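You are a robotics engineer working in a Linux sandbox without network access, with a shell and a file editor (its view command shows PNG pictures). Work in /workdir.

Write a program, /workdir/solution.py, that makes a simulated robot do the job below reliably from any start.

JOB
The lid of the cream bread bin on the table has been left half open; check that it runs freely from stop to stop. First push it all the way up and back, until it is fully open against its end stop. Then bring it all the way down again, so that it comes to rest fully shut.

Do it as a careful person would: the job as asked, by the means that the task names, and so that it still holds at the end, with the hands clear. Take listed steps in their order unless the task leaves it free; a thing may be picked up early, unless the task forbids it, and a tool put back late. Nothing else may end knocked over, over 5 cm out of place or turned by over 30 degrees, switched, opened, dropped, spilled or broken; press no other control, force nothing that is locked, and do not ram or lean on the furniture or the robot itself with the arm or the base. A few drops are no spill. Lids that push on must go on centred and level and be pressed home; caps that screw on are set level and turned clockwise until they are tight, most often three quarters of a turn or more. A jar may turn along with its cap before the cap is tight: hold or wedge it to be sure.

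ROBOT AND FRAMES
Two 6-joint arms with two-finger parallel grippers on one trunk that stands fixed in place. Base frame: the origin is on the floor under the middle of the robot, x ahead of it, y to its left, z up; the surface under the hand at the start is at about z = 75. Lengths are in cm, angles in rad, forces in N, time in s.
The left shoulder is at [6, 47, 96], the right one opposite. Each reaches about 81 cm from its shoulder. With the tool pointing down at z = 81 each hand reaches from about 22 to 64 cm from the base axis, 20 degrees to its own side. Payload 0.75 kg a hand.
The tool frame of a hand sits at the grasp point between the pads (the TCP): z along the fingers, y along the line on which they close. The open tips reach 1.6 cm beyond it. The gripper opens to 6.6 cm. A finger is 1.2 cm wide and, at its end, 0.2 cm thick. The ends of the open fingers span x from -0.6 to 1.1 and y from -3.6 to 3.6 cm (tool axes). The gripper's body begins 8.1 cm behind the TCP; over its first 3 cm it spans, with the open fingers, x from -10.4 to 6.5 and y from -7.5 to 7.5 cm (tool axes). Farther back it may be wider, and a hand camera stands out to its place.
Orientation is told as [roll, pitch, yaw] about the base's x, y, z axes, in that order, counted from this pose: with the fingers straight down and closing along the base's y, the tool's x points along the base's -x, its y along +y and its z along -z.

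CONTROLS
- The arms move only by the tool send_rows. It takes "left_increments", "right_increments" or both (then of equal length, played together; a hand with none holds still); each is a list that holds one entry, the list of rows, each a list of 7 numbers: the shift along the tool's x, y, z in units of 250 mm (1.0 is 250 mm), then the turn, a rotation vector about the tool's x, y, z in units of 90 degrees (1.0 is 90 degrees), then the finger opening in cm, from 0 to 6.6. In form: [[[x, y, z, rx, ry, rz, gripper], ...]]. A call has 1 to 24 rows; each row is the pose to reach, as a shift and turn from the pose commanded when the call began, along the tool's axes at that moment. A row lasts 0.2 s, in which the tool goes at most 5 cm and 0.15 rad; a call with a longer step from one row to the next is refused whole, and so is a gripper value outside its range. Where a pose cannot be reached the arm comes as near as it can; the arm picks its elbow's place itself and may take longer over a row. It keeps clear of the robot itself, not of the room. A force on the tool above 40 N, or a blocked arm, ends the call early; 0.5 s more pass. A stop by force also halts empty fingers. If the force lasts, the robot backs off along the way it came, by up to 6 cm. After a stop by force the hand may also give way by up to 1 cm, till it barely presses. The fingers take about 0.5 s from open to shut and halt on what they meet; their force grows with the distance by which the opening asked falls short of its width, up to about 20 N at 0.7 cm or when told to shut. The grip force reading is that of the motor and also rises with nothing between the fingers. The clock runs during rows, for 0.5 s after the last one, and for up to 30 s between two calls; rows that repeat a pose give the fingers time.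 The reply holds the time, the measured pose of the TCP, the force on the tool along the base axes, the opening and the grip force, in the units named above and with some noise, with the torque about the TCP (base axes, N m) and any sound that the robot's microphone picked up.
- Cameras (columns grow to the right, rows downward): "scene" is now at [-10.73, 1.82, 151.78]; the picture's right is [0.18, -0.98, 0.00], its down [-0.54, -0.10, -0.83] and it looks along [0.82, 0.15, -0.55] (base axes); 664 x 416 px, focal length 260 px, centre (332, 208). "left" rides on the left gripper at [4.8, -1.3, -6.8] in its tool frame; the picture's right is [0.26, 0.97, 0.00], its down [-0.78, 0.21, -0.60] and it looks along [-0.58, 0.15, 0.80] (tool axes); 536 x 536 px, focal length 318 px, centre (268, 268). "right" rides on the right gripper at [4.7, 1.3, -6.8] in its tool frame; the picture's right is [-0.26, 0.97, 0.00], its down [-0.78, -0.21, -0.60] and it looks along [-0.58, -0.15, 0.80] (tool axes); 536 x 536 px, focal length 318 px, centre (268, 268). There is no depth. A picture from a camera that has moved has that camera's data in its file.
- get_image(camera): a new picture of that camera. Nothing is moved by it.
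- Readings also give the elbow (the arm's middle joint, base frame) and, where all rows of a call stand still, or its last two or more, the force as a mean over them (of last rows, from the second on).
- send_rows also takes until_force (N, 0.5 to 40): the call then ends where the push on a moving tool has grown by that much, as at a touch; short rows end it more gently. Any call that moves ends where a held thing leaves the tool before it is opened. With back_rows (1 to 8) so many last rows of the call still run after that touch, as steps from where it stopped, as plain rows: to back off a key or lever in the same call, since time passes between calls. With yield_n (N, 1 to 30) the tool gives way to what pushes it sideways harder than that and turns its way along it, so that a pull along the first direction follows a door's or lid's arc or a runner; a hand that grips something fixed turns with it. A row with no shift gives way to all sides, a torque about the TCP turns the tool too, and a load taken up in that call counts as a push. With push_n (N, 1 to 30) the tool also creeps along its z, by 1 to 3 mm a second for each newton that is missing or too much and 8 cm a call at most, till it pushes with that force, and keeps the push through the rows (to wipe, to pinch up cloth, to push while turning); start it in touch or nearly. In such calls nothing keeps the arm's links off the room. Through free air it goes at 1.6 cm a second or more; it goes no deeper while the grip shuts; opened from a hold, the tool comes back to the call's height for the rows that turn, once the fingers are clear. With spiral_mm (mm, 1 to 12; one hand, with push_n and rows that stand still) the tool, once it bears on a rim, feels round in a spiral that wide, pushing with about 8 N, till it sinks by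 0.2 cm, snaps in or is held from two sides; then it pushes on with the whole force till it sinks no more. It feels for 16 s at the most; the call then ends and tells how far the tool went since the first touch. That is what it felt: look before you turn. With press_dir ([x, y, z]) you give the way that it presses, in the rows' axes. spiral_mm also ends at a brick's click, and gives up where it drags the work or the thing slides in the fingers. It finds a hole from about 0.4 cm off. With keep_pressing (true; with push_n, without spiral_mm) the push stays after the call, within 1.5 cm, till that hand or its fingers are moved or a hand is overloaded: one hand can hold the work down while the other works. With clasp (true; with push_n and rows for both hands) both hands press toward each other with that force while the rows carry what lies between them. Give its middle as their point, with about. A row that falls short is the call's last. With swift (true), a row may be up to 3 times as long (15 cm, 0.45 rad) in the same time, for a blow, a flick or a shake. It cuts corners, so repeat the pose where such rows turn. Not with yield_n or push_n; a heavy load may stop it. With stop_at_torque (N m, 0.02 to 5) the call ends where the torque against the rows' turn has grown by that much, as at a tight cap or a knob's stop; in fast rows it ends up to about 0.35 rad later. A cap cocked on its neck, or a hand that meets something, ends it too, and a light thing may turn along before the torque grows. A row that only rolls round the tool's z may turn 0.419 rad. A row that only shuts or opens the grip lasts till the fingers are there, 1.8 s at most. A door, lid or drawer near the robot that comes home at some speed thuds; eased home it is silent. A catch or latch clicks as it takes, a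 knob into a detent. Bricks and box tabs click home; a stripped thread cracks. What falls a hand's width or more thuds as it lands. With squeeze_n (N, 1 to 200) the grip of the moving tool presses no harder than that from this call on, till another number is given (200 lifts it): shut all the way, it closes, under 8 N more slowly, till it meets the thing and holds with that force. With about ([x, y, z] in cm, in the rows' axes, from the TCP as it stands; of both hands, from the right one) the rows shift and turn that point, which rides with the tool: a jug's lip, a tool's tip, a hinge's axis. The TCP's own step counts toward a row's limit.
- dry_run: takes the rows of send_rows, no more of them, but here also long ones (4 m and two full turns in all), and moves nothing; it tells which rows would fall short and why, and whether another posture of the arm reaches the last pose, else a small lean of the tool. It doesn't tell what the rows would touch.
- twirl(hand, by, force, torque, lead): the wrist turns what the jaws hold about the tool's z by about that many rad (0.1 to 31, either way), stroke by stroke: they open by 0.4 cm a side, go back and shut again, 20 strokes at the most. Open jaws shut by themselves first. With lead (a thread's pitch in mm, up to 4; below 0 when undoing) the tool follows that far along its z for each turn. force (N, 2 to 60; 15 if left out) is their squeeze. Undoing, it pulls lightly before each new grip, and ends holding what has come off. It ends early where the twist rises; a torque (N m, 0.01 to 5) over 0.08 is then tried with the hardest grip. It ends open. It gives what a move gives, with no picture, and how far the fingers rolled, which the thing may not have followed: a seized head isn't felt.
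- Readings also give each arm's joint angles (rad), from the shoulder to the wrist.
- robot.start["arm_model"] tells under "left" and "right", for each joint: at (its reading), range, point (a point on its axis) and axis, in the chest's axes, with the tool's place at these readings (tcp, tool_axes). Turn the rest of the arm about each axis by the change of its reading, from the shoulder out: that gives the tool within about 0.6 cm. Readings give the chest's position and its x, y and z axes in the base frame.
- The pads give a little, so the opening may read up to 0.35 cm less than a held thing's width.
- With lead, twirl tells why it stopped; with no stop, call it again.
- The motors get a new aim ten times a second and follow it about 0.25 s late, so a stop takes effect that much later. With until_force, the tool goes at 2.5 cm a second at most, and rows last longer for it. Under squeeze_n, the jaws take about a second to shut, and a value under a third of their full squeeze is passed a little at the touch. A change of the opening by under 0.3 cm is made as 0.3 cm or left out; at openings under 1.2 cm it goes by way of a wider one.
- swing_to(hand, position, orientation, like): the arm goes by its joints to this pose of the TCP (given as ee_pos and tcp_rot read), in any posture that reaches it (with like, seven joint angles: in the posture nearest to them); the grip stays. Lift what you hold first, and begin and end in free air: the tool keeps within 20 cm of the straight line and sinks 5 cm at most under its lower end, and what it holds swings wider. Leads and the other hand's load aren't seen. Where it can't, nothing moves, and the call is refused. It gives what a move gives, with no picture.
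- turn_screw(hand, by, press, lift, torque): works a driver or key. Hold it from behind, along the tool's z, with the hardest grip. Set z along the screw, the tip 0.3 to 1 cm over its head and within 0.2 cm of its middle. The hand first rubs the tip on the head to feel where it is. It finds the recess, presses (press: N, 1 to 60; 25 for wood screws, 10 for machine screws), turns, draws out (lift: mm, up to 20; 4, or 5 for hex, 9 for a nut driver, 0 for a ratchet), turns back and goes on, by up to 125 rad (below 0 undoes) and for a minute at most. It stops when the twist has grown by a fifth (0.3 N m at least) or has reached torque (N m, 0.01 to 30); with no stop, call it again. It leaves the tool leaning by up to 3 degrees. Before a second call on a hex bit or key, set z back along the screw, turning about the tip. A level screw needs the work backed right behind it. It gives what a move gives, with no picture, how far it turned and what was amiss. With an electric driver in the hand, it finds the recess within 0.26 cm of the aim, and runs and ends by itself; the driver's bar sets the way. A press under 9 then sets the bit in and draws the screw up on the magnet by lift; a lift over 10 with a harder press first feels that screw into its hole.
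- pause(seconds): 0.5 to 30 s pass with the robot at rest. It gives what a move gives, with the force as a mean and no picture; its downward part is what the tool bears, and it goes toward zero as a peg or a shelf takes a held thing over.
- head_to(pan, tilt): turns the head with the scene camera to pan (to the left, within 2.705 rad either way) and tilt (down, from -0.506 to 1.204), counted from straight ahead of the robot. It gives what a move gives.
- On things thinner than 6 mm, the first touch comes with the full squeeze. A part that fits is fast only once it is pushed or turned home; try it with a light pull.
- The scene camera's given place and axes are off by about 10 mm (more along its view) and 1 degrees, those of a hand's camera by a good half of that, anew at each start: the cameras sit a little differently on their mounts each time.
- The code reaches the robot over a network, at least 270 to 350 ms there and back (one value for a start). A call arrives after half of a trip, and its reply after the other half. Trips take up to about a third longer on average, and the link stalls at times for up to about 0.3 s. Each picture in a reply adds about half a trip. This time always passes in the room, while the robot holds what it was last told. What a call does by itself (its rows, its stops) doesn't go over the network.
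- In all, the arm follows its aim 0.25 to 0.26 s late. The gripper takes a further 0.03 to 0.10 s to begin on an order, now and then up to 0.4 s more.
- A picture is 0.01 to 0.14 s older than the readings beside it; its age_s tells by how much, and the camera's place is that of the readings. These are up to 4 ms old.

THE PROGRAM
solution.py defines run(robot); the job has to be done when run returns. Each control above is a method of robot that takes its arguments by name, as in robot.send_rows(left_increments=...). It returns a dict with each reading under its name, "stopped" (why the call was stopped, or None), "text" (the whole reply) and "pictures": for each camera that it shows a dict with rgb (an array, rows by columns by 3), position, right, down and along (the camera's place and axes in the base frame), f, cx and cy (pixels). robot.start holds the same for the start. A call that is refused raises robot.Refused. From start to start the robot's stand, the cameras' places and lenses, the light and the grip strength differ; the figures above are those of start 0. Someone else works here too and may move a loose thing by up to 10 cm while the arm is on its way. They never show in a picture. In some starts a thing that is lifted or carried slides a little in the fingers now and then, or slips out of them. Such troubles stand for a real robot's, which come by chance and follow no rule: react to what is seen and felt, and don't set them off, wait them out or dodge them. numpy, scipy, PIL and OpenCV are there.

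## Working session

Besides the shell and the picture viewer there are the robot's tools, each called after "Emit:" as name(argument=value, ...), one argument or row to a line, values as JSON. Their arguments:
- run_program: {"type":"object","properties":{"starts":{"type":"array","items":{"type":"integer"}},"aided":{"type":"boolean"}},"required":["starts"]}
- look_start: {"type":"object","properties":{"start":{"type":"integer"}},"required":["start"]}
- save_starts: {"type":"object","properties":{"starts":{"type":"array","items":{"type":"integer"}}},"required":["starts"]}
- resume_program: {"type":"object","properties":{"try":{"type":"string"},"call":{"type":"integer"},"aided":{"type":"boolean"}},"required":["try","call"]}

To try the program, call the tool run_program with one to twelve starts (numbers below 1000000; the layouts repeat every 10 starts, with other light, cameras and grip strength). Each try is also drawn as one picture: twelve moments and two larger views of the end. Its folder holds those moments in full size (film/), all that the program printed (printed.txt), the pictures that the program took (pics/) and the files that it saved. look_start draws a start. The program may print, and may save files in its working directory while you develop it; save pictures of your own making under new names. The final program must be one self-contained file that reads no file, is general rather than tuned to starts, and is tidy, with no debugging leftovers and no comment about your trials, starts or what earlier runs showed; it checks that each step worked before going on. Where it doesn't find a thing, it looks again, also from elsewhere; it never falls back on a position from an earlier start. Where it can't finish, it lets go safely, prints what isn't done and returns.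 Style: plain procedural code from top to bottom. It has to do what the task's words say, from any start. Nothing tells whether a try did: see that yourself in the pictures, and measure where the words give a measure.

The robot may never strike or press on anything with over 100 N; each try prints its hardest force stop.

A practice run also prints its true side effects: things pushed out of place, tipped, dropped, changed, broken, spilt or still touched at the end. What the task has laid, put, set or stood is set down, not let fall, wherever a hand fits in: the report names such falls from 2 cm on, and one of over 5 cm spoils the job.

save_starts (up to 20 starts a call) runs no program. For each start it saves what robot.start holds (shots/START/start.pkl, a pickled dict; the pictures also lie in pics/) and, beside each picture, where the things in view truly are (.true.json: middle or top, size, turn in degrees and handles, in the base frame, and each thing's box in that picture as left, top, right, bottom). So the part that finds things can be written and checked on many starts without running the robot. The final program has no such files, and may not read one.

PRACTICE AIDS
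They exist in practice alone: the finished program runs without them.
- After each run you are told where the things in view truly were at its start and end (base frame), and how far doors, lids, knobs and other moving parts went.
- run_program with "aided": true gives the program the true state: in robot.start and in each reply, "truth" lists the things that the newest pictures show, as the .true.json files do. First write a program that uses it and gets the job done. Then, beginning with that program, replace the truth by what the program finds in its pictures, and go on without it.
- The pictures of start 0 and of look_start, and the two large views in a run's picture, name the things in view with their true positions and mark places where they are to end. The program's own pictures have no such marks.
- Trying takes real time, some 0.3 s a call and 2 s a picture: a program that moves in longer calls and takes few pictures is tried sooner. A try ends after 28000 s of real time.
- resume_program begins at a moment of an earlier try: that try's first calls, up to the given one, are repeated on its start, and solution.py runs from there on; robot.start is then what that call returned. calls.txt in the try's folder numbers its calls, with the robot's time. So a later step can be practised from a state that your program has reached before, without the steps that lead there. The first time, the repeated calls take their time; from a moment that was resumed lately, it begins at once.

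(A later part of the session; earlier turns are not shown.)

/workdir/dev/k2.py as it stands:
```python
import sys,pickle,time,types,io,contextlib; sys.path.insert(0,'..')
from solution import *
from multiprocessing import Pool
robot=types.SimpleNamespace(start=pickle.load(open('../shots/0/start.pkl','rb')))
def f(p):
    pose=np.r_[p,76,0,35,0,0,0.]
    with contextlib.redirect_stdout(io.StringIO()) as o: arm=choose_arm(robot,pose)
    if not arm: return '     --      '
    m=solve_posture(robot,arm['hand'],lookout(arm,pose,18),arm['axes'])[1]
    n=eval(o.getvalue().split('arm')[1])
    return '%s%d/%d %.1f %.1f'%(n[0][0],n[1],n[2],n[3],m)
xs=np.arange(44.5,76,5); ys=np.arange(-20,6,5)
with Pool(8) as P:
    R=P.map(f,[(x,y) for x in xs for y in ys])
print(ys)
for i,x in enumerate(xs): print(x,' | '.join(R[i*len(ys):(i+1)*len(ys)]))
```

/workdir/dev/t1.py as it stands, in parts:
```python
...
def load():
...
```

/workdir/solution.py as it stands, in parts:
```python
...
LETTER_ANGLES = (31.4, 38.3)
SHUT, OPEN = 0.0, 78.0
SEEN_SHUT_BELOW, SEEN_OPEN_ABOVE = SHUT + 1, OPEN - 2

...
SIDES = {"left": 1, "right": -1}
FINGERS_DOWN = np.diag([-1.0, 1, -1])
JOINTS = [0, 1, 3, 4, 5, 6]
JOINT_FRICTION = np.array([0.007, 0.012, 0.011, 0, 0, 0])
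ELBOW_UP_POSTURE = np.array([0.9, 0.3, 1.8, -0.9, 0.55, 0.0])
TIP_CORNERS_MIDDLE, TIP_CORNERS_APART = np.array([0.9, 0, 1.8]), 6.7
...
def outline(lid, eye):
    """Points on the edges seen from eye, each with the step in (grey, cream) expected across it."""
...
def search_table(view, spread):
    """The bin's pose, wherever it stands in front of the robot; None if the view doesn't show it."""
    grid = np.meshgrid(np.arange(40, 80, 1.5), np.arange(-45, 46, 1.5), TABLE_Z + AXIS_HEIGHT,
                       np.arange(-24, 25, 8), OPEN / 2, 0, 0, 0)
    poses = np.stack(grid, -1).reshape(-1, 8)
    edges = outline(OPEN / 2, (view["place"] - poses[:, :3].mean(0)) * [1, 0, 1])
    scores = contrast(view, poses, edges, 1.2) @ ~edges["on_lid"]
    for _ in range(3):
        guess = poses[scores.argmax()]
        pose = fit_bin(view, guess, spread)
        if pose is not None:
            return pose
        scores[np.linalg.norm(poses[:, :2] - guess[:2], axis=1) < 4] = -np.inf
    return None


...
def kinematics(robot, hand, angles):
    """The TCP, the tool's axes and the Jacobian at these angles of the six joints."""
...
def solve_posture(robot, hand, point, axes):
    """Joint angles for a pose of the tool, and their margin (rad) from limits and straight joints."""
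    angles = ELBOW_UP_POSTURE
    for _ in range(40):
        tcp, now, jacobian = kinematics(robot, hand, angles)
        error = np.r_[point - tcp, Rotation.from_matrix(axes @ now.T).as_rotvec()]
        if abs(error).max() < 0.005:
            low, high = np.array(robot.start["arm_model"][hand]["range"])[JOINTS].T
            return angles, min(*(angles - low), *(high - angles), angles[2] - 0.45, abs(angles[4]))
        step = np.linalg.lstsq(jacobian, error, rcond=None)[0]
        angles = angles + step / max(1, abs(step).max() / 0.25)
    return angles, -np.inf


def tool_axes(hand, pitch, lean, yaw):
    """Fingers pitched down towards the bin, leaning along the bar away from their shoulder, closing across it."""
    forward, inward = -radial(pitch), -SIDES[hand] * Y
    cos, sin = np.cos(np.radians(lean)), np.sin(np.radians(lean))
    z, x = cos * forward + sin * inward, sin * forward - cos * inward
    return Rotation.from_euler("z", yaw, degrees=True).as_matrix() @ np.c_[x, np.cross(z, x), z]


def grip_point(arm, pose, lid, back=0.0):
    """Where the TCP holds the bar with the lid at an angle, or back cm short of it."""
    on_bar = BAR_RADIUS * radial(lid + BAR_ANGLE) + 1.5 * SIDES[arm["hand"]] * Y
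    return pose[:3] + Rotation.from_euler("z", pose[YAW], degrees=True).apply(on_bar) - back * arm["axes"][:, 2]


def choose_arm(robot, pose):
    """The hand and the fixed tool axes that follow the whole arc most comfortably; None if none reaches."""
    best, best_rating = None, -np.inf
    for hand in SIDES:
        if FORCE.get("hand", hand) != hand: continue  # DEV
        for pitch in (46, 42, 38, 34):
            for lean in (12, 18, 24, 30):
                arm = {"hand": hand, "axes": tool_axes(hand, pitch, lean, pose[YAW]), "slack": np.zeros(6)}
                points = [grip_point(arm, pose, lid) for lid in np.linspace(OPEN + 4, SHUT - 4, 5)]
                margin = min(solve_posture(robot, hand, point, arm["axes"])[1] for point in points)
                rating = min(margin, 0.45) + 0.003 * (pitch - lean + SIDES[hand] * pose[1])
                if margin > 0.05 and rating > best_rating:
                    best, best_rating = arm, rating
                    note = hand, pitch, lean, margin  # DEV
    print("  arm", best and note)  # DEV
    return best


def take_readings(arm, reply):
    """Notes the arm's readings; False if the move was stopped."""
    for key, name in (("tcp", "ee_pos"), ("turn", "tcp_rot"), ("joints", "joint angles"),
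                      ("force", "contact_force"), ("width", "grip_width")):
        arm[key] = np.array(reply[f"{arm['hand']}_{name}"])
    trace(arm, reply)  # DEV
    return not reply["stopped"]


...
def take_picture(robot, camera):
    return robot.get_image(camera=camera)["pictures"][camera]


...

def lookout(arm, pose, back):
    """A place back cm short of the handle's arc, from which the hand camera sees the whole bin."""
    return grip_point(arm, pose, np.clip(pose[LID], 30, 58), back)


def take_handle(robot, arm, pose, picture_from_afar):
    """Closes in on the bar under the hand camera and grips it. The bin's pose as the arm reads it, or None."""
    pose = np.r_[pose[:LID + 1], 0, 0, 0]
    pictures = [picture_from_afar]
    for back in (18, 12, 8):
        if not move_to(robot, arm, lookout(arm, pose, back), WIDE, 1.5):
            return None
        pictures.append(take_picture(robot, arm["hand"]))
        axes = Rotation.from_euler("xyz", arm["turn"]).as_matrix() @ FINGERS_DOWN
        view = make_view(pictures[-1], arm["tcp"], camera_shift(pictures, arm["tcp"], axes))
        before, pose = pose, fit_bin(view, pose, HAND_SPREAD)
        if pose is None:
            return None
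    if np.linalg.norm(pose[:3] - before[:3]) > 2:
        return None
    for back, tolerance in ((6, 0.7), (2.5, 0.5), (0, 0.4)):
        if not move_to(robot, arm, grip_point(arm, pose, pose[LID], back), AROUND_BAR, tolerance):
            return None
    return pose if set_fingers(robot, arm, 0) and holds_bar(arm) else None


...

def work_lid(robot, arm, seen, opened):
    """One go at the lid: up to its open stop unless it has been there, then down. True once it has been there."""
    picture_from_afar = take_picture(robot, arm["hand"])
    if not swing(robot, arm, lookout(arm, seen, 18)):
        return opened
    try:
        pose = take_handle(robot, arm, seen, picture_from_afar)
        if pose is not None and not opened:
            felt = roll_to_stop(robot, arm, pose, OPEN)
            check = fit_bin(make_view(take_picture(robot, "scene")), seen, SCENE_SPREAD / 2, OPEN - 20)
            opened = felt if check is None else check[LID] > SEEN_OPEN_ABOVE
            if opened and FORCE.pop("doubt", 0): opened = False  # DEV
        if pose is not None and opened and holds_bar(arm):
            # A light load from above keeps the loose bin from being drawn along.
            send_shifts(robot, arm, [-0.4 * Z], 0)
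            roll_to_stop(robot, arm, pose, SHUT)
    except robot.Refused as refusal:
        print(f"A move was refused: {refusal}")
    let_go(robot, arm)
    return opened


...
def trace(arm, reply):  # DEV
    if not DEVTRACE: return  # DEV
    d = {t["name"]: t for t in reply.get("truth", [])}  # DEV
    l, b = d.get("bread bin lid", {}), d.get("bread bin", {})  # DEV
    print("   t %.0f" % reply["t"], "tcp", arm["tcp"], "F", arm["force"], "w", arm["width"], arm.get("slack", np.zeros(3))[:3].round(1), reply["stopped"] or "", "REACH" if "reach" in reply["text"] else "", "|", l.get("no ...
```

```bash
cd /workdir && grep -n "lid 6[0-9]\|lid 7" runs/008_start38/printed.txt | cut -c1-420 | head -16; grep -A3 "lid 79.8" runs/008_start38/printed.txt | cut -c1-220; for r in 007_start32 007_start35 006_start25; do grep "arm (" runs/$r/printed.txt; grep "lid 7[6-9]\|lid 8[0-2]\.. " runs/$r/printed.txt | cut -c1-120|head -6; done
```

```text
25:  lid 64.2 gap 0.12   t 43 tcp [60.48 -5.94 96.14] F [-19.5 -20.1  -0.4] w 0.46 [-1.  1. -1.]   | 66.7 [-0.  -0.9 -0.1] [64.5, -5.0, 76.0] -90.0 0
26:  lid 68.1 gap 0.17   t 45 tcp [62.01 -5.94 96.36] F [-20.  -22.3  -0.2] w 0.46 [-1.  1. -1.]   | 70.9 [ 0.  -0.9 -0. ] [64.5, -5.0, 76.0] -90.0 0
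27:  lid 72.4 gap 0.21   t 46 tcp [62.37 -5.93 96.42] F [-20.3 -20.8   0.8] w 0.43 [-1.  1. -1.]   | 72.0 [-0.  -0.9  0. ] [64.5, -5.0, 76.0] -90.0 0
28:  lid 73.4 gap 0.22 push 20.8   t 48 tcp [62.74 -5.94 96.45] F [-21.4 -21.8   1. ] w 0.43 [-1.  1. -1.]   | 72.9 [ 0.  -0.9 -0. ] [64.5, -5.0, 76.0] -90.0 0
29:  lid 74.4 gap 0.23 push 21.9   t 49 tcp [63.04 -5.94 96.47] F [-21.3 -21.4   1. ] w 0.43 [-1.  1. -1.]   | 73.8 [ 0.  -0.9 -0. ] [64.5, -5.0, 76.0] -90.0 0
30:  lid 75.2 gap 0.24 push 21.8   t 50 tcp [63.45 -5.96 96.49] F [-22.3 -23.    0.1] w 0.43 [-1.  1. -1.]   | 74.8 [ 0.1 -1.  -0. ] [64.5, -5.0, 76.0] -90.0 0
31:  lid 76.4 gap 0.27 push 22.8   t 52 tcp [63.86 -5.96 96.49] F [-21.9 -22.5   0.7] w 0.43 [-1.  1. -1.]   | 76.0 [ 0.1 -1.  -0. ] [64.5, -5.0, 76.0] -90.0 0
32:  lid 77.5 gap 0.28 push 22.4   t 53 tcp [64.19 -5.93 96.51] F [-22.6 -23.1   1.3] w 0.43 [-1.  1. -1.]   | 76.9 [ 0.1 -0.9 -0.1] [64.5, -5.0, 76.0] -90.0 0
33:  lid 78.4 gap 0.26 push 23.1   t 55 tcp [64.58 -5.96 96.52] F [-22.2 -23.4   1.3] w 0.43 [-1.  1. -1.]   | 77.9 [ 0.1 -1.  -0.1] [64.5, -5.0, 76.0] -90.0 0
34:  lid 79.5 gap 0.30 push 22.7   t 56 tcp [64.68 -5.95 96.52] F [1.5 0.9 1.1] w 0.43 [-1.  1. -1.] stopped in row 3 (right hand): the force on the tool passed its limit at 40 N (the readings are from after the stop); the commanded pose is now the measured one  | 78.0 [ 0.1 -1.  -0.1] [64.5, -5.0, 76.0] -90.0 0
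35:  lid 79.8 gap 0.30  fit [64.45 -5.83 76.6   1.3  77.86  0.56  0.24 -0.11] [0.63 0.67 0.7  0.7  0.7 ] share 0.70 score 16 next 10 at 60
  lid 79.8 gap 0.30  fit [64.45 -5.83 76.6   1.3  77.86  0.56  0.24 -0.11] [0.63 0.67 0.7  0.7  0.7 ] share 0.70 score 16 next 10 at 60
   t 60 tcp [64.68 -5.93 96.49] F [14.6 13.7  2.1] w 3.62 [-1.  1. -1.]   | 78.0 [ 0.2 -0.9 -0.1] [64.5, -5.0, 76.0] -90.0 0
   t 62 tcp [63.39 -5.86 96.04] F [25.6 22.4 -2.3] w 3.62 [ 0.5 -1.   1. ]   | 78.0 [-1.1 -0.9 -0.6] [64.5, -5.0, 76.0] -90.0 0
   t 63 tcp [64.16 -6.24 97.94] F [-5.6 -4.  -8. ] w 3.62 [-1. -1. -1.]   | 78.0 [-0.3 -1.2  1.3] [64.5, -5.0, 76.0] -90.0 0
  arm ('right', 34, 18, np.float64(0.2655890903520369))
  lid 76.2 gap 0.41 push 18.8   t 46 tcp [63.55 -6.47 96.53] F [-18.8 -17.4   2. ] w 0.42 [-1.  1. -1.]   | None None No
  lid 76.9 gap 0.43 push 18.8   t 47 tcp [64.   -6.48 96.53] F [-18.3 -17.5   3.1] w 0.42 [-1.  1. -1.]   | None None No
  lid 78.2 gap 0.42 push 18.4   t 49 tcp [64.38 -6.48 96.56] F [-19.7 -16.8   2.1] w 0.42 [-1.  1. -1.]   | None None No
  lid 79.2 gap 0.45 push 19.7   t 50 tcp [64.76 -6.46 96.54] F [-24.1 -20.2   2.4] w 0.42 [-1.  1. -1.]   | None None No
  lid 80.2 gap 0.45 push 24.1   t 51 tcp [64.63 -6.47 96.54] F [20.8 16.4  9.2] w 0.42 [-1.  1. -1.]   | None None None 
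  arm ('right', 34, 12, np.float64(0.3921325386037551))
  lid 76.3 gap 0.12 push 18.8   t 46 tcp [63.65 -5.12 96.73] F [-20.2 -19.4   0.3] w 0.45 [-1.  1. -1.]   | None None No
  lid 77.5 gap 0.14 push 20.2   t 48 tcp [64.04 -5.12 96.75] F [-20.1 -20.2   1. ] w 0.45 [-1.  1. -1.]   | None None No
  lid 78.6 gap 0.16 push 20.1   t 49 tcp [64.38 -5.13 96.74] F [-23.4 -22.5   1. ] w 0.45 [-1.  1. -1.]   | None None No
  lid 79.5 gap 0.16 push 23.4   t 50 tcp [64.04 -5.12 96.75] F [21.2 17.9  8.9] w 0.45 [-1.  1. -1.]   | None None None 
  arm ('right', 34, 18, np.float64(0.34209881553669597))
  lid 76.4 gap 0.43 push 18.0   t 46 tcp [63.25 -5.13 96.49] F [-17.6 -19.4   2.4] w 0.47 [-1.  1. -1.]   | 75.1 [-0.2 -
  lid 77.4 gap 0.45 push 18.0   t 48 tcp [63.73 -5.13 96.51] F [-18.1 -19.3   1.2] w 0.43 [-1.  1. -1.]   | 76.5 [-0.3 -
  lid 78.8 gap 0.46 push 18.5   t 49 tcp [64.08 -5.17 96.52] F [-18.6 -19.7   1.3] w 0.43 [-1.  1. -1.]   | 77.4 [-0.2 -
  lid 79.7 gap 0.51 push 19.0   t 50 tcp [64.36 -5.16 96.51] F [-24.8 -24.2   0.7] w 0.43 [-1.  1. -1.]   | 78.0 [-0.1 -
  lid 80.5 gap 0.51 push 25.3   t 52 tcp [64.64 -5.18 96.61] F [-26.9 -23.9   3.3] w 0.43 [-1.  1. -1.]   | 78.0 [-0.2 -
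  lid 81.2 gap 0.58 push 27.4   t 53 tcp [64.35 -5.18 96.51] F [12.1  9.4  8.8] w 0.43 [-1.  1. -1.]   | 78.0 [-0.2 -0.2
```

```bash
cd /workdir/dev && cat > k3.py <<'E'
import sys,pickle,time,types,io,contextlib; sys.path.insert(0,'..')
from solution import *
robot=types.SimpleNamespace(start=pickle.load(open('../shots/0/start.pkl','rb')))
print(np.array(robot.start['arm_model']['right']['range'])[JOINTS].T)
def table(p,hand,pitches,leans):
  pose=np.r_[p,76,0,35,0,0,0.]
  for pitch in pitches:
    for lean in leans:
        arm={"hand":hand,"axes":tool_axes(hand,pitch,lean,0)}
        S=[solve_posture(robot,hand,grip_point(arm,pose,l),arm['axes']) for l in np.linspace(82,-4,5)]
        Q=np.array([s[0] for s in S]); q=solve_posture(robot,hand,grip_point(arm,pose,78),arm['axes'])[0]
        J=kinematics(robot,hand,q)[2]; dq=np.linalg.solve(J,[1,0,0,0,0,0]); J=J.copy(); J[:3]/=100
        F=np.linalg.solve(J.T,np.sign(dq)*[1.3,2.2,2.0,.1,.1,.1])
        print(p,hand,pitch,lean,'m %.2f'%min(s[1] for s in S),'elbow %.2f'%q[2],'q4',Q[:,3],'q5',Q[:,4],'F %.0f'%np.linalg.norm(F[:3]))
table((64.5,-5),'right',(42,34,28),(12,18,24,30,36))
table((59.5,-10),'right',(46,38),(12,18,24))
E
python k3.py
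```

```text
[[-3.05 -1.82  0.03 -3.05 -1.83 -3.05]
 [ 3.05  1.22  3.11  3.05  2.2   3.05]]
(64.5, -5) right 42 12 m 0.08 elbow 0.70 q4 [-0.4  -0.64 -0.93 -1.28 -1.6 ] q5 [0.86 0.64 0.55 0.51 0.52] F 43
(64.5, -5) right 42 18 m 0.23 elbow 0.82 q4 [-0.28 -0.54 -0.95 -1.47 -1.89] q5 [0.7  0.5  0.4  0.38 0.44] F 35
(64.5, -5) right 42 24 m 0.24 elbow 0.90 q4 [-0.1  -0.35 -0.96 -1.81 -2.27] q5 [0.59 0.37 0.24 0.27 0.4 ] F 31
(64.5, -5) right 42 30 m 0.09 elbow 0.96 q4 [ 0.14  0.   -0.93 -2.42 -2.68] q5 [0.51 0.27 0.09 0.22 0.41] F 28
(64.5, -5) right 42 36 m -0.03 elbow 0.99 q4 [ 0.44  0.58 -1.18 -3.09 -3.03] q5 [ 0.48  0.24 -0.06  0.25  0.47] F 28
(64.5, -5) right 34 12 m 0.33 elbow 0.89 q4 [-0.65 -0.99 -1.32 -1.61 -1.83] q5 [0.64 0.54 0.54 0.59 0.65] F 32
(64.5, -5) right 34 18 m 0.38 elbow 0.98 q4 [-0.53 -0.97 -1.47 -1.84 -2.09] q5 [0.49 0.39 0.41 0.5  0.6 ] F 28
(64.5, -5) right 34 24 m 0.24 elbow 1.04 q4 [-0.32 -0.93 -1.73 -2.16 -2.37] q5 [0.37 0.24 0.28 0.43 0.58] F 26
(64.5, -5) right 34 30 m 0.10 elbow 1.09 q4 [ 0.05 -0.67 -2.27 -2.55 -2.66] q5 [0.29 0.1  0.19 0.4  0.59] F 25
(64.5, -5) right 34 36 m -0.04 elbow 1.11 q4 [ 0.57  1.33 -3.09 -2.94 -2.93] q5 [0.28 0.08 0.19 0.43 0.63] F 25
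(64.5, -5) right 28 12 m 0.36 elbow 0.99 q4 [-0.92 -1.29 -1.59 -1.8  -1.95] q5 [0.53 0.52 0.59 0.68 0.77] F 28
(64.5, -5) right 28 18 m 0.38 elbow 1.07 q4 [-0.86 -1.39 -1.78 -2.02 -2.17] q5 [0.38 0.38 0.47 0.61 0.73] F 26
(64.5, -5) right 28 24 m 0.24 elbow 1.13 q4 [-0.69 -1.58 -2.08 -2.29 -2.41] q5 [0.24 0.24 0.38 0.56 0.72] F 26
(64.5, -5) right 28 30 m 0.12 elbow 1.16 q4 [-0.15 -2.14 -2.5  -2.59 -2.65] q5 [0.13 0.12 0.32 0.54 0.73] F 25
(64.5, -5) right 28 36 m -0.40 elbow 1.18 q4 [ 0.92 -3.45 -2.98 -2.89 -2.88] q5 [0.15 0.12 0.33 0.56 0.76] F 27
(59.5, -10) right 46 12 m 0.47 elbow 1.22 q4 [-0.42 -0.63 -0.94 -1.34 -1.73] q5 [0.65 0.55 0.49 0.47 0.49] F 22
(59.5, -10) right 46 18 m 0.34 elbow 1.28 q4 [-0.25 -0.51 -0.97 -1.59 -2.07] q5 [0.53 0.42 0.34 0.35 0.44] F 21
(59.5, -10) right 46 24 m 0.19 elbow 1.33 q4 [-0.01 -0.26 -1.   -2.04 -2.46] q5 [0.44 0.29 0.19 0.26 0.44] F 20
(59.5, -10) right 38 12 m 0.48 elbow 1.34 q4 [-0.72 -1.03 -1.37 -1.67 -1.92] q5 [0.5  0.48 0.5  0.57 0.65] F 20
(59.5, -10) right 38 18 m 0.33 elbow 1.40 q4 [-0.58 -1.04 -1.55 -1.94 -2.19] q5 [0.36 0.33 0.37 0.49 0.62] F 20
(59.5, -10) right 38 24 m 0.17 elbow 1.44 q4 [-0.27 -1.02 -1.9  -2.29 -2.47] q5 [0.25 0.17 0.26 0.44 0.63] F 19
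```

```bash
cd /workdir && python - <<'E'
s=open('solution.py').read()
def rep(a,b):
    global s
    assert s.count(a)==1,(s.count(a),a)
    s=s.replace(a,b)
rep('''                margin = min(solve_posture(robot, hand, point, arm["axes"])[1] for point in points)
                rating = min(margin, 0.45) + 0.003 * (pitch - lean + SIDES[hand] * pose[1])
                if margin > 0.05 and rating > best_rating:
                    best, best_rating = arm, rating
                    note = hand, pitch, lean, margin  # DEV
''','''                postures, margins = zip(*(solve_posture(robot, hand, point, arm["axes"]) for point in points))
                # The straighter the elbow, the more of its friction shows in the force.
                elbow = min(posture[ELBOW] for posture in postures)
                rating = min(*margins, 0.3) + 0.5 * min(elbow, 1.15) + 0.003 * (pitch - lean + SIDES[hand] * pose[1])
                if min(margins) > 0.05 and rating > best_rating:
                    best, best_rating = arm, rating
                    note = hand, pitch, lean, round(float(min(margins)), 2), round(float(elbow), 2)  # DEV
''')
rep("JOINTS = [0, 1, 3, 4, 5, 6]\n","JOINTS = [0, 1, 3, 4, 5, 6]\nELBOW, WRIST = 2, 4\n")
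rep("angles[2] - 0.45, abs(angles[4])","angles[ELBOW] - 0.45, abs(angles[WRIST])")
rep('''    trace(arm, reply)  # DEV
''','''    if reply["stopped"]:
        arm["slack"] = np.zeros(6)
    trace(arm, reply)  # DEV
''')
i=s.index('def lookout('); j=s.index('def take_handle(')
s=s[:i]+s[j:]
rep("SHUT, OPEN = 0.0, 78.0\n","SHUT, MIDWAY, OPEN = 0.0, 35.0, 78.0\n")
rep("def take_handle(robot, arm, pose, picture_from_afar):","def take_handle(robot, arm, pose, pictures):")
rep("    pictures = [picture_from_afar]\n","")
rep("lookout(arm, pose, back)","grip_point(arm, pose, MIDWAY, back)")
rep("lookout(arm, seen, 18)","grip_point(arm, seen, MIDWAY, 18)")
rep("def work_lid(robot, arm, seen, opened):","def work_lid(robot, arm, seen, opened, pictures):")
rep('''    picture_from_afar = take_picture(robot, arm["hand"])\n''','''    pictures.append(take_picture(robot, arm["hand"]))\n''')
rep("take_handle(robot, arm, seen, picture_from_afar)","take_handle(robot, arm, seen, pictures)")
rep("work_lid(robot, arm, seen, opened)\n",'work_lid(robot, arm, seen, opened, hand_pictures[arm["hand"]])\n')
rep("    opened = False\n    for attempt","    opened, hand_pictures = False, {hand: [] for hand in SIDES}\n    for attempt")
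rep("np.arange(-24, 25, 8), OPEN / 2, 0, 0, 0)","np.arange(-24, 25, 8), MIDWAY, 0, 0, 0)")
rep("edges = outline(OPEN / 2, ","edges = outline(MIDWAY, ")
open('solution.py','w').write(s)
E
cd dev && sed -i "s/lookout(arm,pose,18)/grip_point(arm,pose,35,18)/; s/'%s%d\/%d %.1f %.1f'%(n\[0\]\[0\],n\[1\],n\[2\],n\[3\],m)/'%s%d\/%d %.2f %.2f'%(n[0][0],n[1],n[2],n[3],n[4])/; s/xs=.*/xs=np.arange(52.5,69,2); ys=np.arange(-13,0,2.5)/; s/Pool(8)/Pool(2)/" k2.py && python k2.py
```

```text
[-13.  -10.5  -8.   -5.5  -3.   -0.5]
52.5 r46/12 0.50 1.57 | r46/12 0.55 1.48 | r46/12 0.59 1.39 | r46/12 0.61 1.29 | r46/12 0.60 1.17 | r38/12 0.51 1.16
54.5 r46/12 0.48 1.49 | r46/12 0.52 1.40 | r46/12 0.56 1.31 | r46/12 0.59 1.20 | r42/12 0.57 1.14 | r38/18 0.53 1.16
56.5 r46/12 0.46 1.40 | r46/12 0.50 1.31 | r46/12 0.53 1.21 | r42/12 0.58 1.17 | r34/12 0.51 1.16 | r38/24 0.37 1.14
58.5 r46/12 0.44 1.31 | r46/12 0.47 1.22 | r42/12 0.53 1.18 | r42/18 0.43 1.14 | r34/18 0.45 1.14 | r34/24 0.35 1.09
60.5 r46/12 0.41 1.20 | r42/12 0.47 1.18 | r38/12 0.51 1.14 | r34/18 0.39 1.16 | r34/24 0.29 1.10 | r34/24 0.34 0.97
62.5 r42/12 0.41 1.16 | r38/12 0.46 1.13 | r34/18 0.34 1.16 | r34/18 0.38 1.04 | r34/24 0.28 0.98 | r34/24 0.34 0.83
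64.5 r34/12 0.38 1.18 | r34/12 0.43 1.08 | r34/18 0.33 1.04 | r34/18 0.38 0.91 | r34/24 0.29 0.84 | r34/30 0.20 0.73
66.5 r34/12 0.37 1.06 | r34/12 0.42 0.95 | r34/18 0.33 0.89 | r34/18 0.29 0.74 | r34/24 0.19 0.64 |      --      
68.5 r34/12 0.37 0.91 | r34/18 0.28 0.86 | r34/18 0.26 0.71 | r34/24 0.16 0.61 |      --       |      --      
```

Emit:
run_program(
  starts=[34,36,38],
  aided=true,
)

```text
start 34: the program ran to its end; ended at 237 s after 134 calls; force stops 0; side effects: none; picture: runs/009_start34/film.png
truly, at the start (base frame, cm): bread bin lid middle [51.5, -10.0, 91.0], turned to 35.0 degrees (shut 0.0, open 78.0); bread bin middle [50.1, -10.0, 84.2], turned -90.0 degrees; bread slice middle [51.1, -2.7, 76.6]; pink bowl middle [46.5, 20.5, 77.5], turned -90.0 degrees; bread slice middle [51.3, -17.2, 76.6]
truly, at the end (base frame, cm): bread bin lid middle [43.1, -10.2, 86.6], turned to -0.0 degrees (shut 0.0, open 78.0); kitchen scale tare button middle [42.6, 38.0, 76.9], slid to -0.0 (shut 0.0, open 0.2); chocolate chip middle [41.8, -57.5, 76.7], turned -122.0 degrees; chocolate chip middle [42.8, -55.3, 76.0], turned -50.0 degrees; chocolate chip middle [42.8, -58.4, 77.3], turned -26.0 degrees; chocolate chip middle [42.6, -57.2, 76.4], turned -18.0 degrees; chocolate chip middle [45.2, -53.3, 76.0], turned -33.0 degrees; chocolate chip middle [43.4, -57.7, 76.9], turned 67.0 degrees; chocolate chip middle [43.9, -54.8, 76.0], turned -25.0 degrees; chocolate chip middle [42.7, -56.4, 76.0], turned 175.0 degrees; yellow bowl middle [45.6, -56.4, 77.5], turned -90.0 degrees; chocolate chip middle [45.1, -56.2, 75.9], turned -179.0 degrees; chocolate chip middle [44.5, -58.6, 76.2], turned 156.0 degrees; kitchen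 scale middle [51.2, 43.5, 75.9], turned -90.0 degrees; chocolate chip middle [46.2, -56.9, 75.9], turned -94.0 degrees; chocolate chip middle [44.8, -59.5, 76.0], turned -21.0 degrees
truly, parts that move: bread bin lid turns from 0 (shut) to 78 (open) degrees: 35 at the start, -0 to 78 on the way, -0 at the end; kitchen scale tare button slides from 0 (shut) to 2 (open) mm: -0 at the start, -0 to -0 on the way, -0 at the end
gap 0.38   t 209 tcp [ 36.83 -13.49  83.68] F [9.7 3.  3. ] w 0.45 [1. 1. 1.]   | 10.6 [ 1.5 -3.3 -0.2] [54.3, -10.1, 76.0] -90.0 0
  lid 12.1 gap 0.43   t 210 tcp [ 36.32 -13.48  82.27] F [8.9 1.6 4.2] w 0.45 [1. 1. 1.]   | 6.2 [ 1.5 -3.3 -0.2] [54.3, -10.1, 76.0] -90.0 0
  lid 7.9 gap 0.48   t 212 tcp [ 36.24 -13.47  81.98] F [12.8  4.5  3.1] w 0.45 [1. 1. 1.]   | 5.2 [ 1.5 -3.3 -0.1] [54.3, -10.1, 76.0] -90.0 0
  lid 7.0 gap 0.49   t 213 tcp [ 36.1  -13.54  81.65] F [12.6  5.3  4. ] w 0.45 [1. 1. 1.]   | 4.2 [ 1.6 -3.3 -0.1] [54.2, -10.1, 76.0] -90.0 0
  lid 6.0 gap 0.49 push 6.7   t 215 tcp [ 36.02 -13.54  81.24] F [11.5  4.   3.9] w 0.45 [1. 1. 1.]   | 3.0 [ 1.6 -3.3 -0.2] [54.2, -10.1, 76.0] -90.0 0
  lid 4.8 gap 0.54 push 6.3   t 216 tcp [ 35.95 -13.54  80.91] F [11.5  4.1  3.5] w 0.45 [1. 1. 1.]   | 2.1 [ 1.7 -3.3 -0.2] [54.2, -10.1, 76.0] -90.0 0
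  lid 3.9 gap 0.56 push 5.9   t 218 tcp [ 35.89 -13.52  80.53] F [11.1  3.   3.7] w 0.45 [1. 1. 1.]   | 1.0 [ 1.7 -3.3 -0.2] [54.2, -10.1, 76.0] -90.0 0
  lid 2.8 gap 0.59 push 6.0   t 219 tcp [ 35.79 -13.58  80.35] F [13.2  4.8  2.4] w 0.45 [1. 1. 1.]   | 0.4 [ 1.7 -3.3 -0.2] [54.2, -10.1, 76.0] -90.0 0
  lid 2.2 gap 0.57 push 5.2   t 220 tcp [ 35.78 -13.56  80.19] F [9.3 2.2 7.8] w 0.45 [1. 1. 1.]   | -0.0 [ 1.7 -3.3 -0.1] [54.2, -10.1, 76.0] -90.0 0
  lid 1.7 gap 0.59 push 9.6   t 222 tcp [ 35.81 -13.55  80.19] F [ 4.9 -4.5 17.1] w 0.45 [1. 1. 1.]   | -0.0 [ 1.7 -3.2 -0.1] [54.2, -10.1, 76.0] -90.0 0
  lid 1.8 gap 0.61 push 17.8   t 223 tcp [ 35.78 -13.57  80.18] F [8.8 1.9 3.1] w 0.45 [1. 1. 1.]   | -0.0 [ 1.7 -3.3 -0.1] [54.2, -10.1, 76.0] -90.0 0
   t 225 tcp [ 35.06 -13.3   79.89] F [1.7 1.5 2.1] w 3.54 [1. 1. 1.]   | -0.0 [ 1.  -3.  -0.4] [54.2, -10.1, 76.0] -90.0 0
   t 226 tcp [ 35.41 -14.1   80.45] F [  4.   10.6 -11.1] w 3.54 [-0.9 -1.   1. ]   | -0.0 [ 1.3 -3.8  0.2] [54.2, -10.1, 76.0] -90.0 0
   t 227 tcp [ 33.42 -13.75  82.42] F [  7.9   9.  -10.1] w 3.54 [ 1. -1.  1.]   | -0.0 [-0.7 -3.4  2.1] [54.2, -10.1, 76.0] -90.0 0
   t 229 tcp [ 30.57 -15.14  86.06] F [ 5.1 10.4 -8.8] w 3.54 [ 1. -1.  1.]   | -0.0 [-3.5 -4.8  5.8] [54.2, -10.1, 76.0] -90.0 0
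   t 233 tcp [ 30.76 -14.1  103.32] F [ 1.5  2.6 -9. ] w 6.6 [ 1. -1. -1.]   | -0.0 [-3.3 -3.8 23. ] [54.2, -10.1, 76.0] -90.0 0
  fit [55.35 -8.41 75.37  0.47 -0.81 -0.26 -0.04  0.22] [0.82 0.84 0.83 0.8  0.8 ] share 0.84 score 27 next 15 at 72
The lid is seen at about 0 degrees.
Done: the lid ran up to its open stop and back, and rests shut.

start 36: the program ran to its end; ended at 235 s after 131 calls; force stops 0; side effects: none; picture: runs/009_start36/film.png
truly, at the start (base frame, cm): bread bin lid middle [56.5, -10.0, 91.0], turned to 35.0 degrees (shut 0.0, open 78.0); bread slice middle [56.1, -2.7, 76.6]; pink bowl middle [51.5, 20.5, 77.5], turned -90.0 degrees; bread slice middle [56.3, -17.2, 76.6]; bread bin middle [55.1, -10.0, 84.2], turned -90.0 degrees
truly, at the end (base frame, cm): bread bin lid middle [48.4, -10.0, 86.6], turned to -0.0 degrees (shut 0.0, open 78.0); chocolate chip middle [47.8, -58.4, 77.3], turned -26.0 degrees; chocolate chip middle [48.4, -57.7, 76.9], turned 67.0 degrees
truly, parts that move: bread bin lid turns from 0 (shut) to 78 (open) degrees: 35 at the start, -0 to 78 on the way, -0 at the end; kitchen scale tare button slides from 0 (shut) to 2 (open) mm: -0 at the start, -0 to -0 on the way, -0 at the end
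 -12.08  87.88] F [-7.5 -9.2  4. ] w 3.61 [-1.  1. -1.]   | 16.3 [-0.8 -2.1  2.1] [59.4, -10.0, 76.0] -90.0 0
   t 206 tcp [ 39.53 -11.69  87.45] F [1.6 1.5 4.9] w 3.61 [1.  0.8 1. ]   | 16.3 [-1.9 -1.7  1.7] [59.4, -10.0, 76.0] -90.0 0
   t 207 tcp [ 40.38 -12.34  87.55] F [-4.7 -3.3 -2.6] w 3.61 [-1.  -0.4 -0.1]   | 16.3 [-1.  -2.3  1.8] [59.4, -10.0, 76.0] -90.0 0
   t 208 tcp [ 41.98 -11.33  86.31] F [-7.7 -8.6  4.3] w 3.61 [-1.  1. -1.]   | 16.3 [ 0.6 -1.3  0.5] [59.4, -10.0, 76.0] -90.0 0
   t 210 tcp [ 41.99 -11.27  86.27] F [-6.5 -7.9  5.2] w 0.48 [-1.  1. -1.]   | 17.0 [ 0.5 -1.3  0.3] [59.5, -10.0, 76.0] -90.0 0
   t 211 tcp [ 42.01 -11.24  86.2 ] F [-13.7 -12.1  11.9] w 0.48 [-1.  1. -1.]   | 16.8 [ 0.5 -1.2  0.3] [59.5, -10.0, 76.0] -90.0 0
   t 213 tcp [ 41.12 -11.22  84.54] F [8.7 5.5 3.4] w 0.46 [1. 1. 1.]   | 11.5 [ 0.5 -1.2  0.2] [59.5, -10.0, 76.0] -90.0 0
  lid 12.6 gap 0.26   t 214 tcp [ 40.6  -11.15  83.33] F [8.5 5.5 2.8] w 0.46 [1. 1. 1.]   | 7.8 [ 0.5 -1.2  0.3] [59.5, -10.0, 76.0] -90.0 0
  lid 9.0 gap 0.32   t 216 tcp [ 40.27 -11.1   82.35] F [8.5 5.1 3.1] w 0.46 [1. 1. 1.]   | 4.9 [ 0.5 -1.1  0.3] [59.5, -10.0, 76.0] -90.0 0
  lid 6.1 gap 0.36   t 217 tcp [ 40.15 -11.09  81.97] F [7.7 5.  3.3] w 0.48 [1. 1. 1.]   | 3.7 [ 0.4 -1.1  0.4] [59.4, -10.0, 76.0] -90.0 0
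  lid 5.0 gap 0.37 push 4.9   t 218 tcp [ 40.08 -11.08  81.68] F [9.8 7.8 2.1] w 0.48 [1. 1. 1.]   | 2.9 [ 0.5 -1.1  0.4] [59.4, -10.0, 76.0] -90.0 0
  lid 4.2 gap 0.38 push 4.1   t 220 tcp [ 39.99 -11.06  81.32] F [7.2 7.4 3.7] w 0.48 [1. 1. 1.]   | 1.9 [ 0.5 -1.1  0.3] [59.4, -10.0, 76.0] -90.0 0
  lid 3.1 gap 0.40   t 222 tcp [ 39.95 -11.12  81.26] F [-1.5 -2.8  0.5] w 3.59 [1. 1. 1.]   | -0.0 [ 0.7 -1.1  1. ] [59.4, -10.0, 76.0] -90.0 0
   t 224 tcp [ 38.87 -11.25  81.16] F [ 8.4  9.9 -9.6] w 3.59 [ 1. -1.  1.]   | -0.0 [-0.4 -1.2  0.9] [59.4, -10.0, 76.0] -90.0 0
   t 225 tcp [ 38.   -11.58  83.51] F [ 6.4 11.4 -8.9] w 3.59 [ 1. -1.  1.]   | -0.0 [-1.3 -1.6  3.2] [59.4, -10.0, 76.0] -90.0 0
   t 227 tcp [ 34.57 -12.44  87.35] F [ 7.1 11.3 -8.2] w 3.59 [ 1. -1.  1.]   | -0.0 [-4.7 -2.4  7. ] [59.4, -10.0, 76.0] -90.0 0
   t 231 tcp [ 35.04 -11.66 103.08] F [ 2.3  1.2 -7.8] w 6.58 [ 1. -1. -1.]   | -0.0 [-4.3 -1.7 22.8] [59.4, -10.0, 76.0] -90.0 0
  fit [ 60.24 -10.04  73.67  -1.4   -0.63  -0.63  -0.66   0.25] [0.75 0.78 0.76 0.73 0.71] share 0.78 score 23 next 9 at 80
The lid is seen at about 0 degrees.
Done: the lid ran up to its open stop and back, and rests shut.

start 38: the program ran to its end; ended at 225 s after 123 calls; force stops 0; side effects: none; picture: runs/009_start38/film.png
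truly, at the start (base frame, cm): bread bin lid middle [61.5, -5.0, 91.0], turned to 35.0 degrees (shut 0.0, open 78.0); pink bowl middle [56.5, 25.5, 77.5], turned -90.0 degrees; bread slice middle [61.3, -12.2, 76.6]; bread bin middle [60.1, -5.0, 84.2], turned -90.0 degrees; bread slice middle [61.1, 2.3, 76.6]; yellow bowl middle [55.6, -51.4, 77.5], turned -90.0 degrees; chocolate chip middle [69.0, -42.7, 77.7], turned -166.0 degrees; chocolate chip middle [67.5, -44.2, 76.6], turned 155.0 degrees
truly, at the end (base frame, cm): bread bin lid middle [67.3, -5.0, 91.0], turned to 56.6 degrees (shut 0.0, open 78.0)
truly, parts that move: bread bin lid turns from 0 (shut) to 78 (open) degrees: 35 at the start, 35 to 78 on the way, 56.6 at the end; kitchen scale tare button slides from 0 (shut) to 2 (open) mm: -0 at the start, -0 to -0 on the way, -0 at the end
5.0, 76.0] -90.0 0
   t 186 tcp [ 37.25 -11.27  99.48] F [ 9.5 13.6 -3.6] w 3.56 [ 1. -1.  1.]   | 56.6 [-19.8  -6.3   4.3] [64.5, -5.0, 76.0] -90.0 0
   t 187 tcp [ 37.26 -10.98 103.08] F [ 1.2 -1.7 -9.7] w 6.56 [ 1. -1. -1.]   | 56.6 [-19.7  -6.    7.9] [64.5, -5.0, 76.0] -90.0 0
  fit [64.39 -5.92 76.49  1.44 56.66  0.44  0.31 -0.09] [0.98 0.89 0.98 0.98 0.98] share 0.98 score 44 next 13 at 43
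The lid is seen at about 57 degrees.
  arm ('right', 34, 18, 0.35, 0.93)
   t 197 tcp [ 36.51 -13.85 101.22] F [1.5 2.6 7. ] w 6.56 [0. 0. 0.]   | 56.6 [-20.5  -8.8   6. ] [64.5, -5.0, 76.0] -90.0 0
   t 198 tcp [ 36.16 -13.41 100.79] F [ 0.  -0.6  4.7] w 6.56 [ 1.   0.8 -0.2]   | 56.6 [-20.8  -8.4   5.6] [64.5, -5.0, 76.0] -90.0 0
  shift [-0.38  0.04 -0.66] 0.09
  fit [63.92 -4.23 76.1   1.37 56.63  2.46  0.82 -1.74] [0.87 0.06 0.11 0.03 0.2 ] share 0.87 score 40 next 20 at 14
   t 204 tcp [ 40.64 -10.37  97.14] F [-10.  -10.7   0.7] w 6.56 [-1.  1. -1.]   | 56.6 [-16.4  -5.4   1.9] [64.5, -5.0, 76.0] -90.0 0
  shift [-0.37  0.13 -0.71] 0.09
  fit [63.76 -4.07 75.6   1.35 57.4   2.47  1.45 -1.85] [0.77 0.12 0.07 0.27 0.04] share 0.78 score 30 next 15 at 17
   t 208 tcp [43.51 -8.68 94.84] F [-10.  -11.2   3.7] w 6.56 [-1.  1. -1.]   | 56.6 [-13.5  -3.7  -0.4] [64.5, -5.0, 76.0] -90.0 0
  shift [-0.35  0.19 -0.64] 0.1
  fit [63.04 -4.76 74.98  1.37 59.06  2.85  4.19 -1.56] [0.42 0.1  0.08 0.04 0.4 ] share 0.52 score 33 next 14 at 13
   t 213 tcp [43.55 -8.61 94.86] F [-10.4 -12.5   0.8] w 3.56 [-1.  1. -1.]   | 56.6 [-13.5  -3.6  -0.3] [64.5, -5.0, 76.0] -90.0 0
   t 215 tcp [42.29 -8.65 94.32] F [11.  14.3 -5.2] w 3.56 [ 1. -1.  1.]   | 56.6 [-14.7  -3.6  -0.9] [64.5, -5.0, 76.0] -90.0 0
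   t 216 tcp [43.29 -9.14 95.59] F [-1.7  0.  -9. ] w 3.56 [-1. -1. -1.]   | 56.6 [-13.7  -4.1   0.4] [64.5, -5.0, 76.0] -90.0 0
   t 217 tcp [40.78 -9.27 96.29] F [10.5 14.3 -5. ] w 3.56 [ 1. -1.  1.]   | 56.6 [-16.2  -4.3   1.1] [64.5, -5.0, 76.0] -90.0 0
   t 219 tcp [ 37.33 -11.27  99.43] F [ 9.2 13.4 -3.3] w 3.56 [ 1. -1.  1.]   | 56.6 [-19.7  -6.3   4.2] [64.5, -5.0, 76.0] -90.0 0
   t 220 tcp [ 37.25 -10.99 103.26] F [  1.3  -0.4 -10.1] w 6.56 [ 1. -1. -1.]   | 56.6 [-19.8  -6.    8.1] [64.5, -5.0, 76.0] -90.0 0
  fit [64.37 -5.93 76.49  1.45 56.66  0.44  0.31 -0.09] [0.98 0.89 0.98 0.98 0.98] share 0.98 score 44 next 13 at 43
The lid is seen at about 57 degrees.
  arm ('right', 34, 18, 0.35, 0.93)
Not done: the lid was not seen resting shut; 5 goes did not get it there.
```

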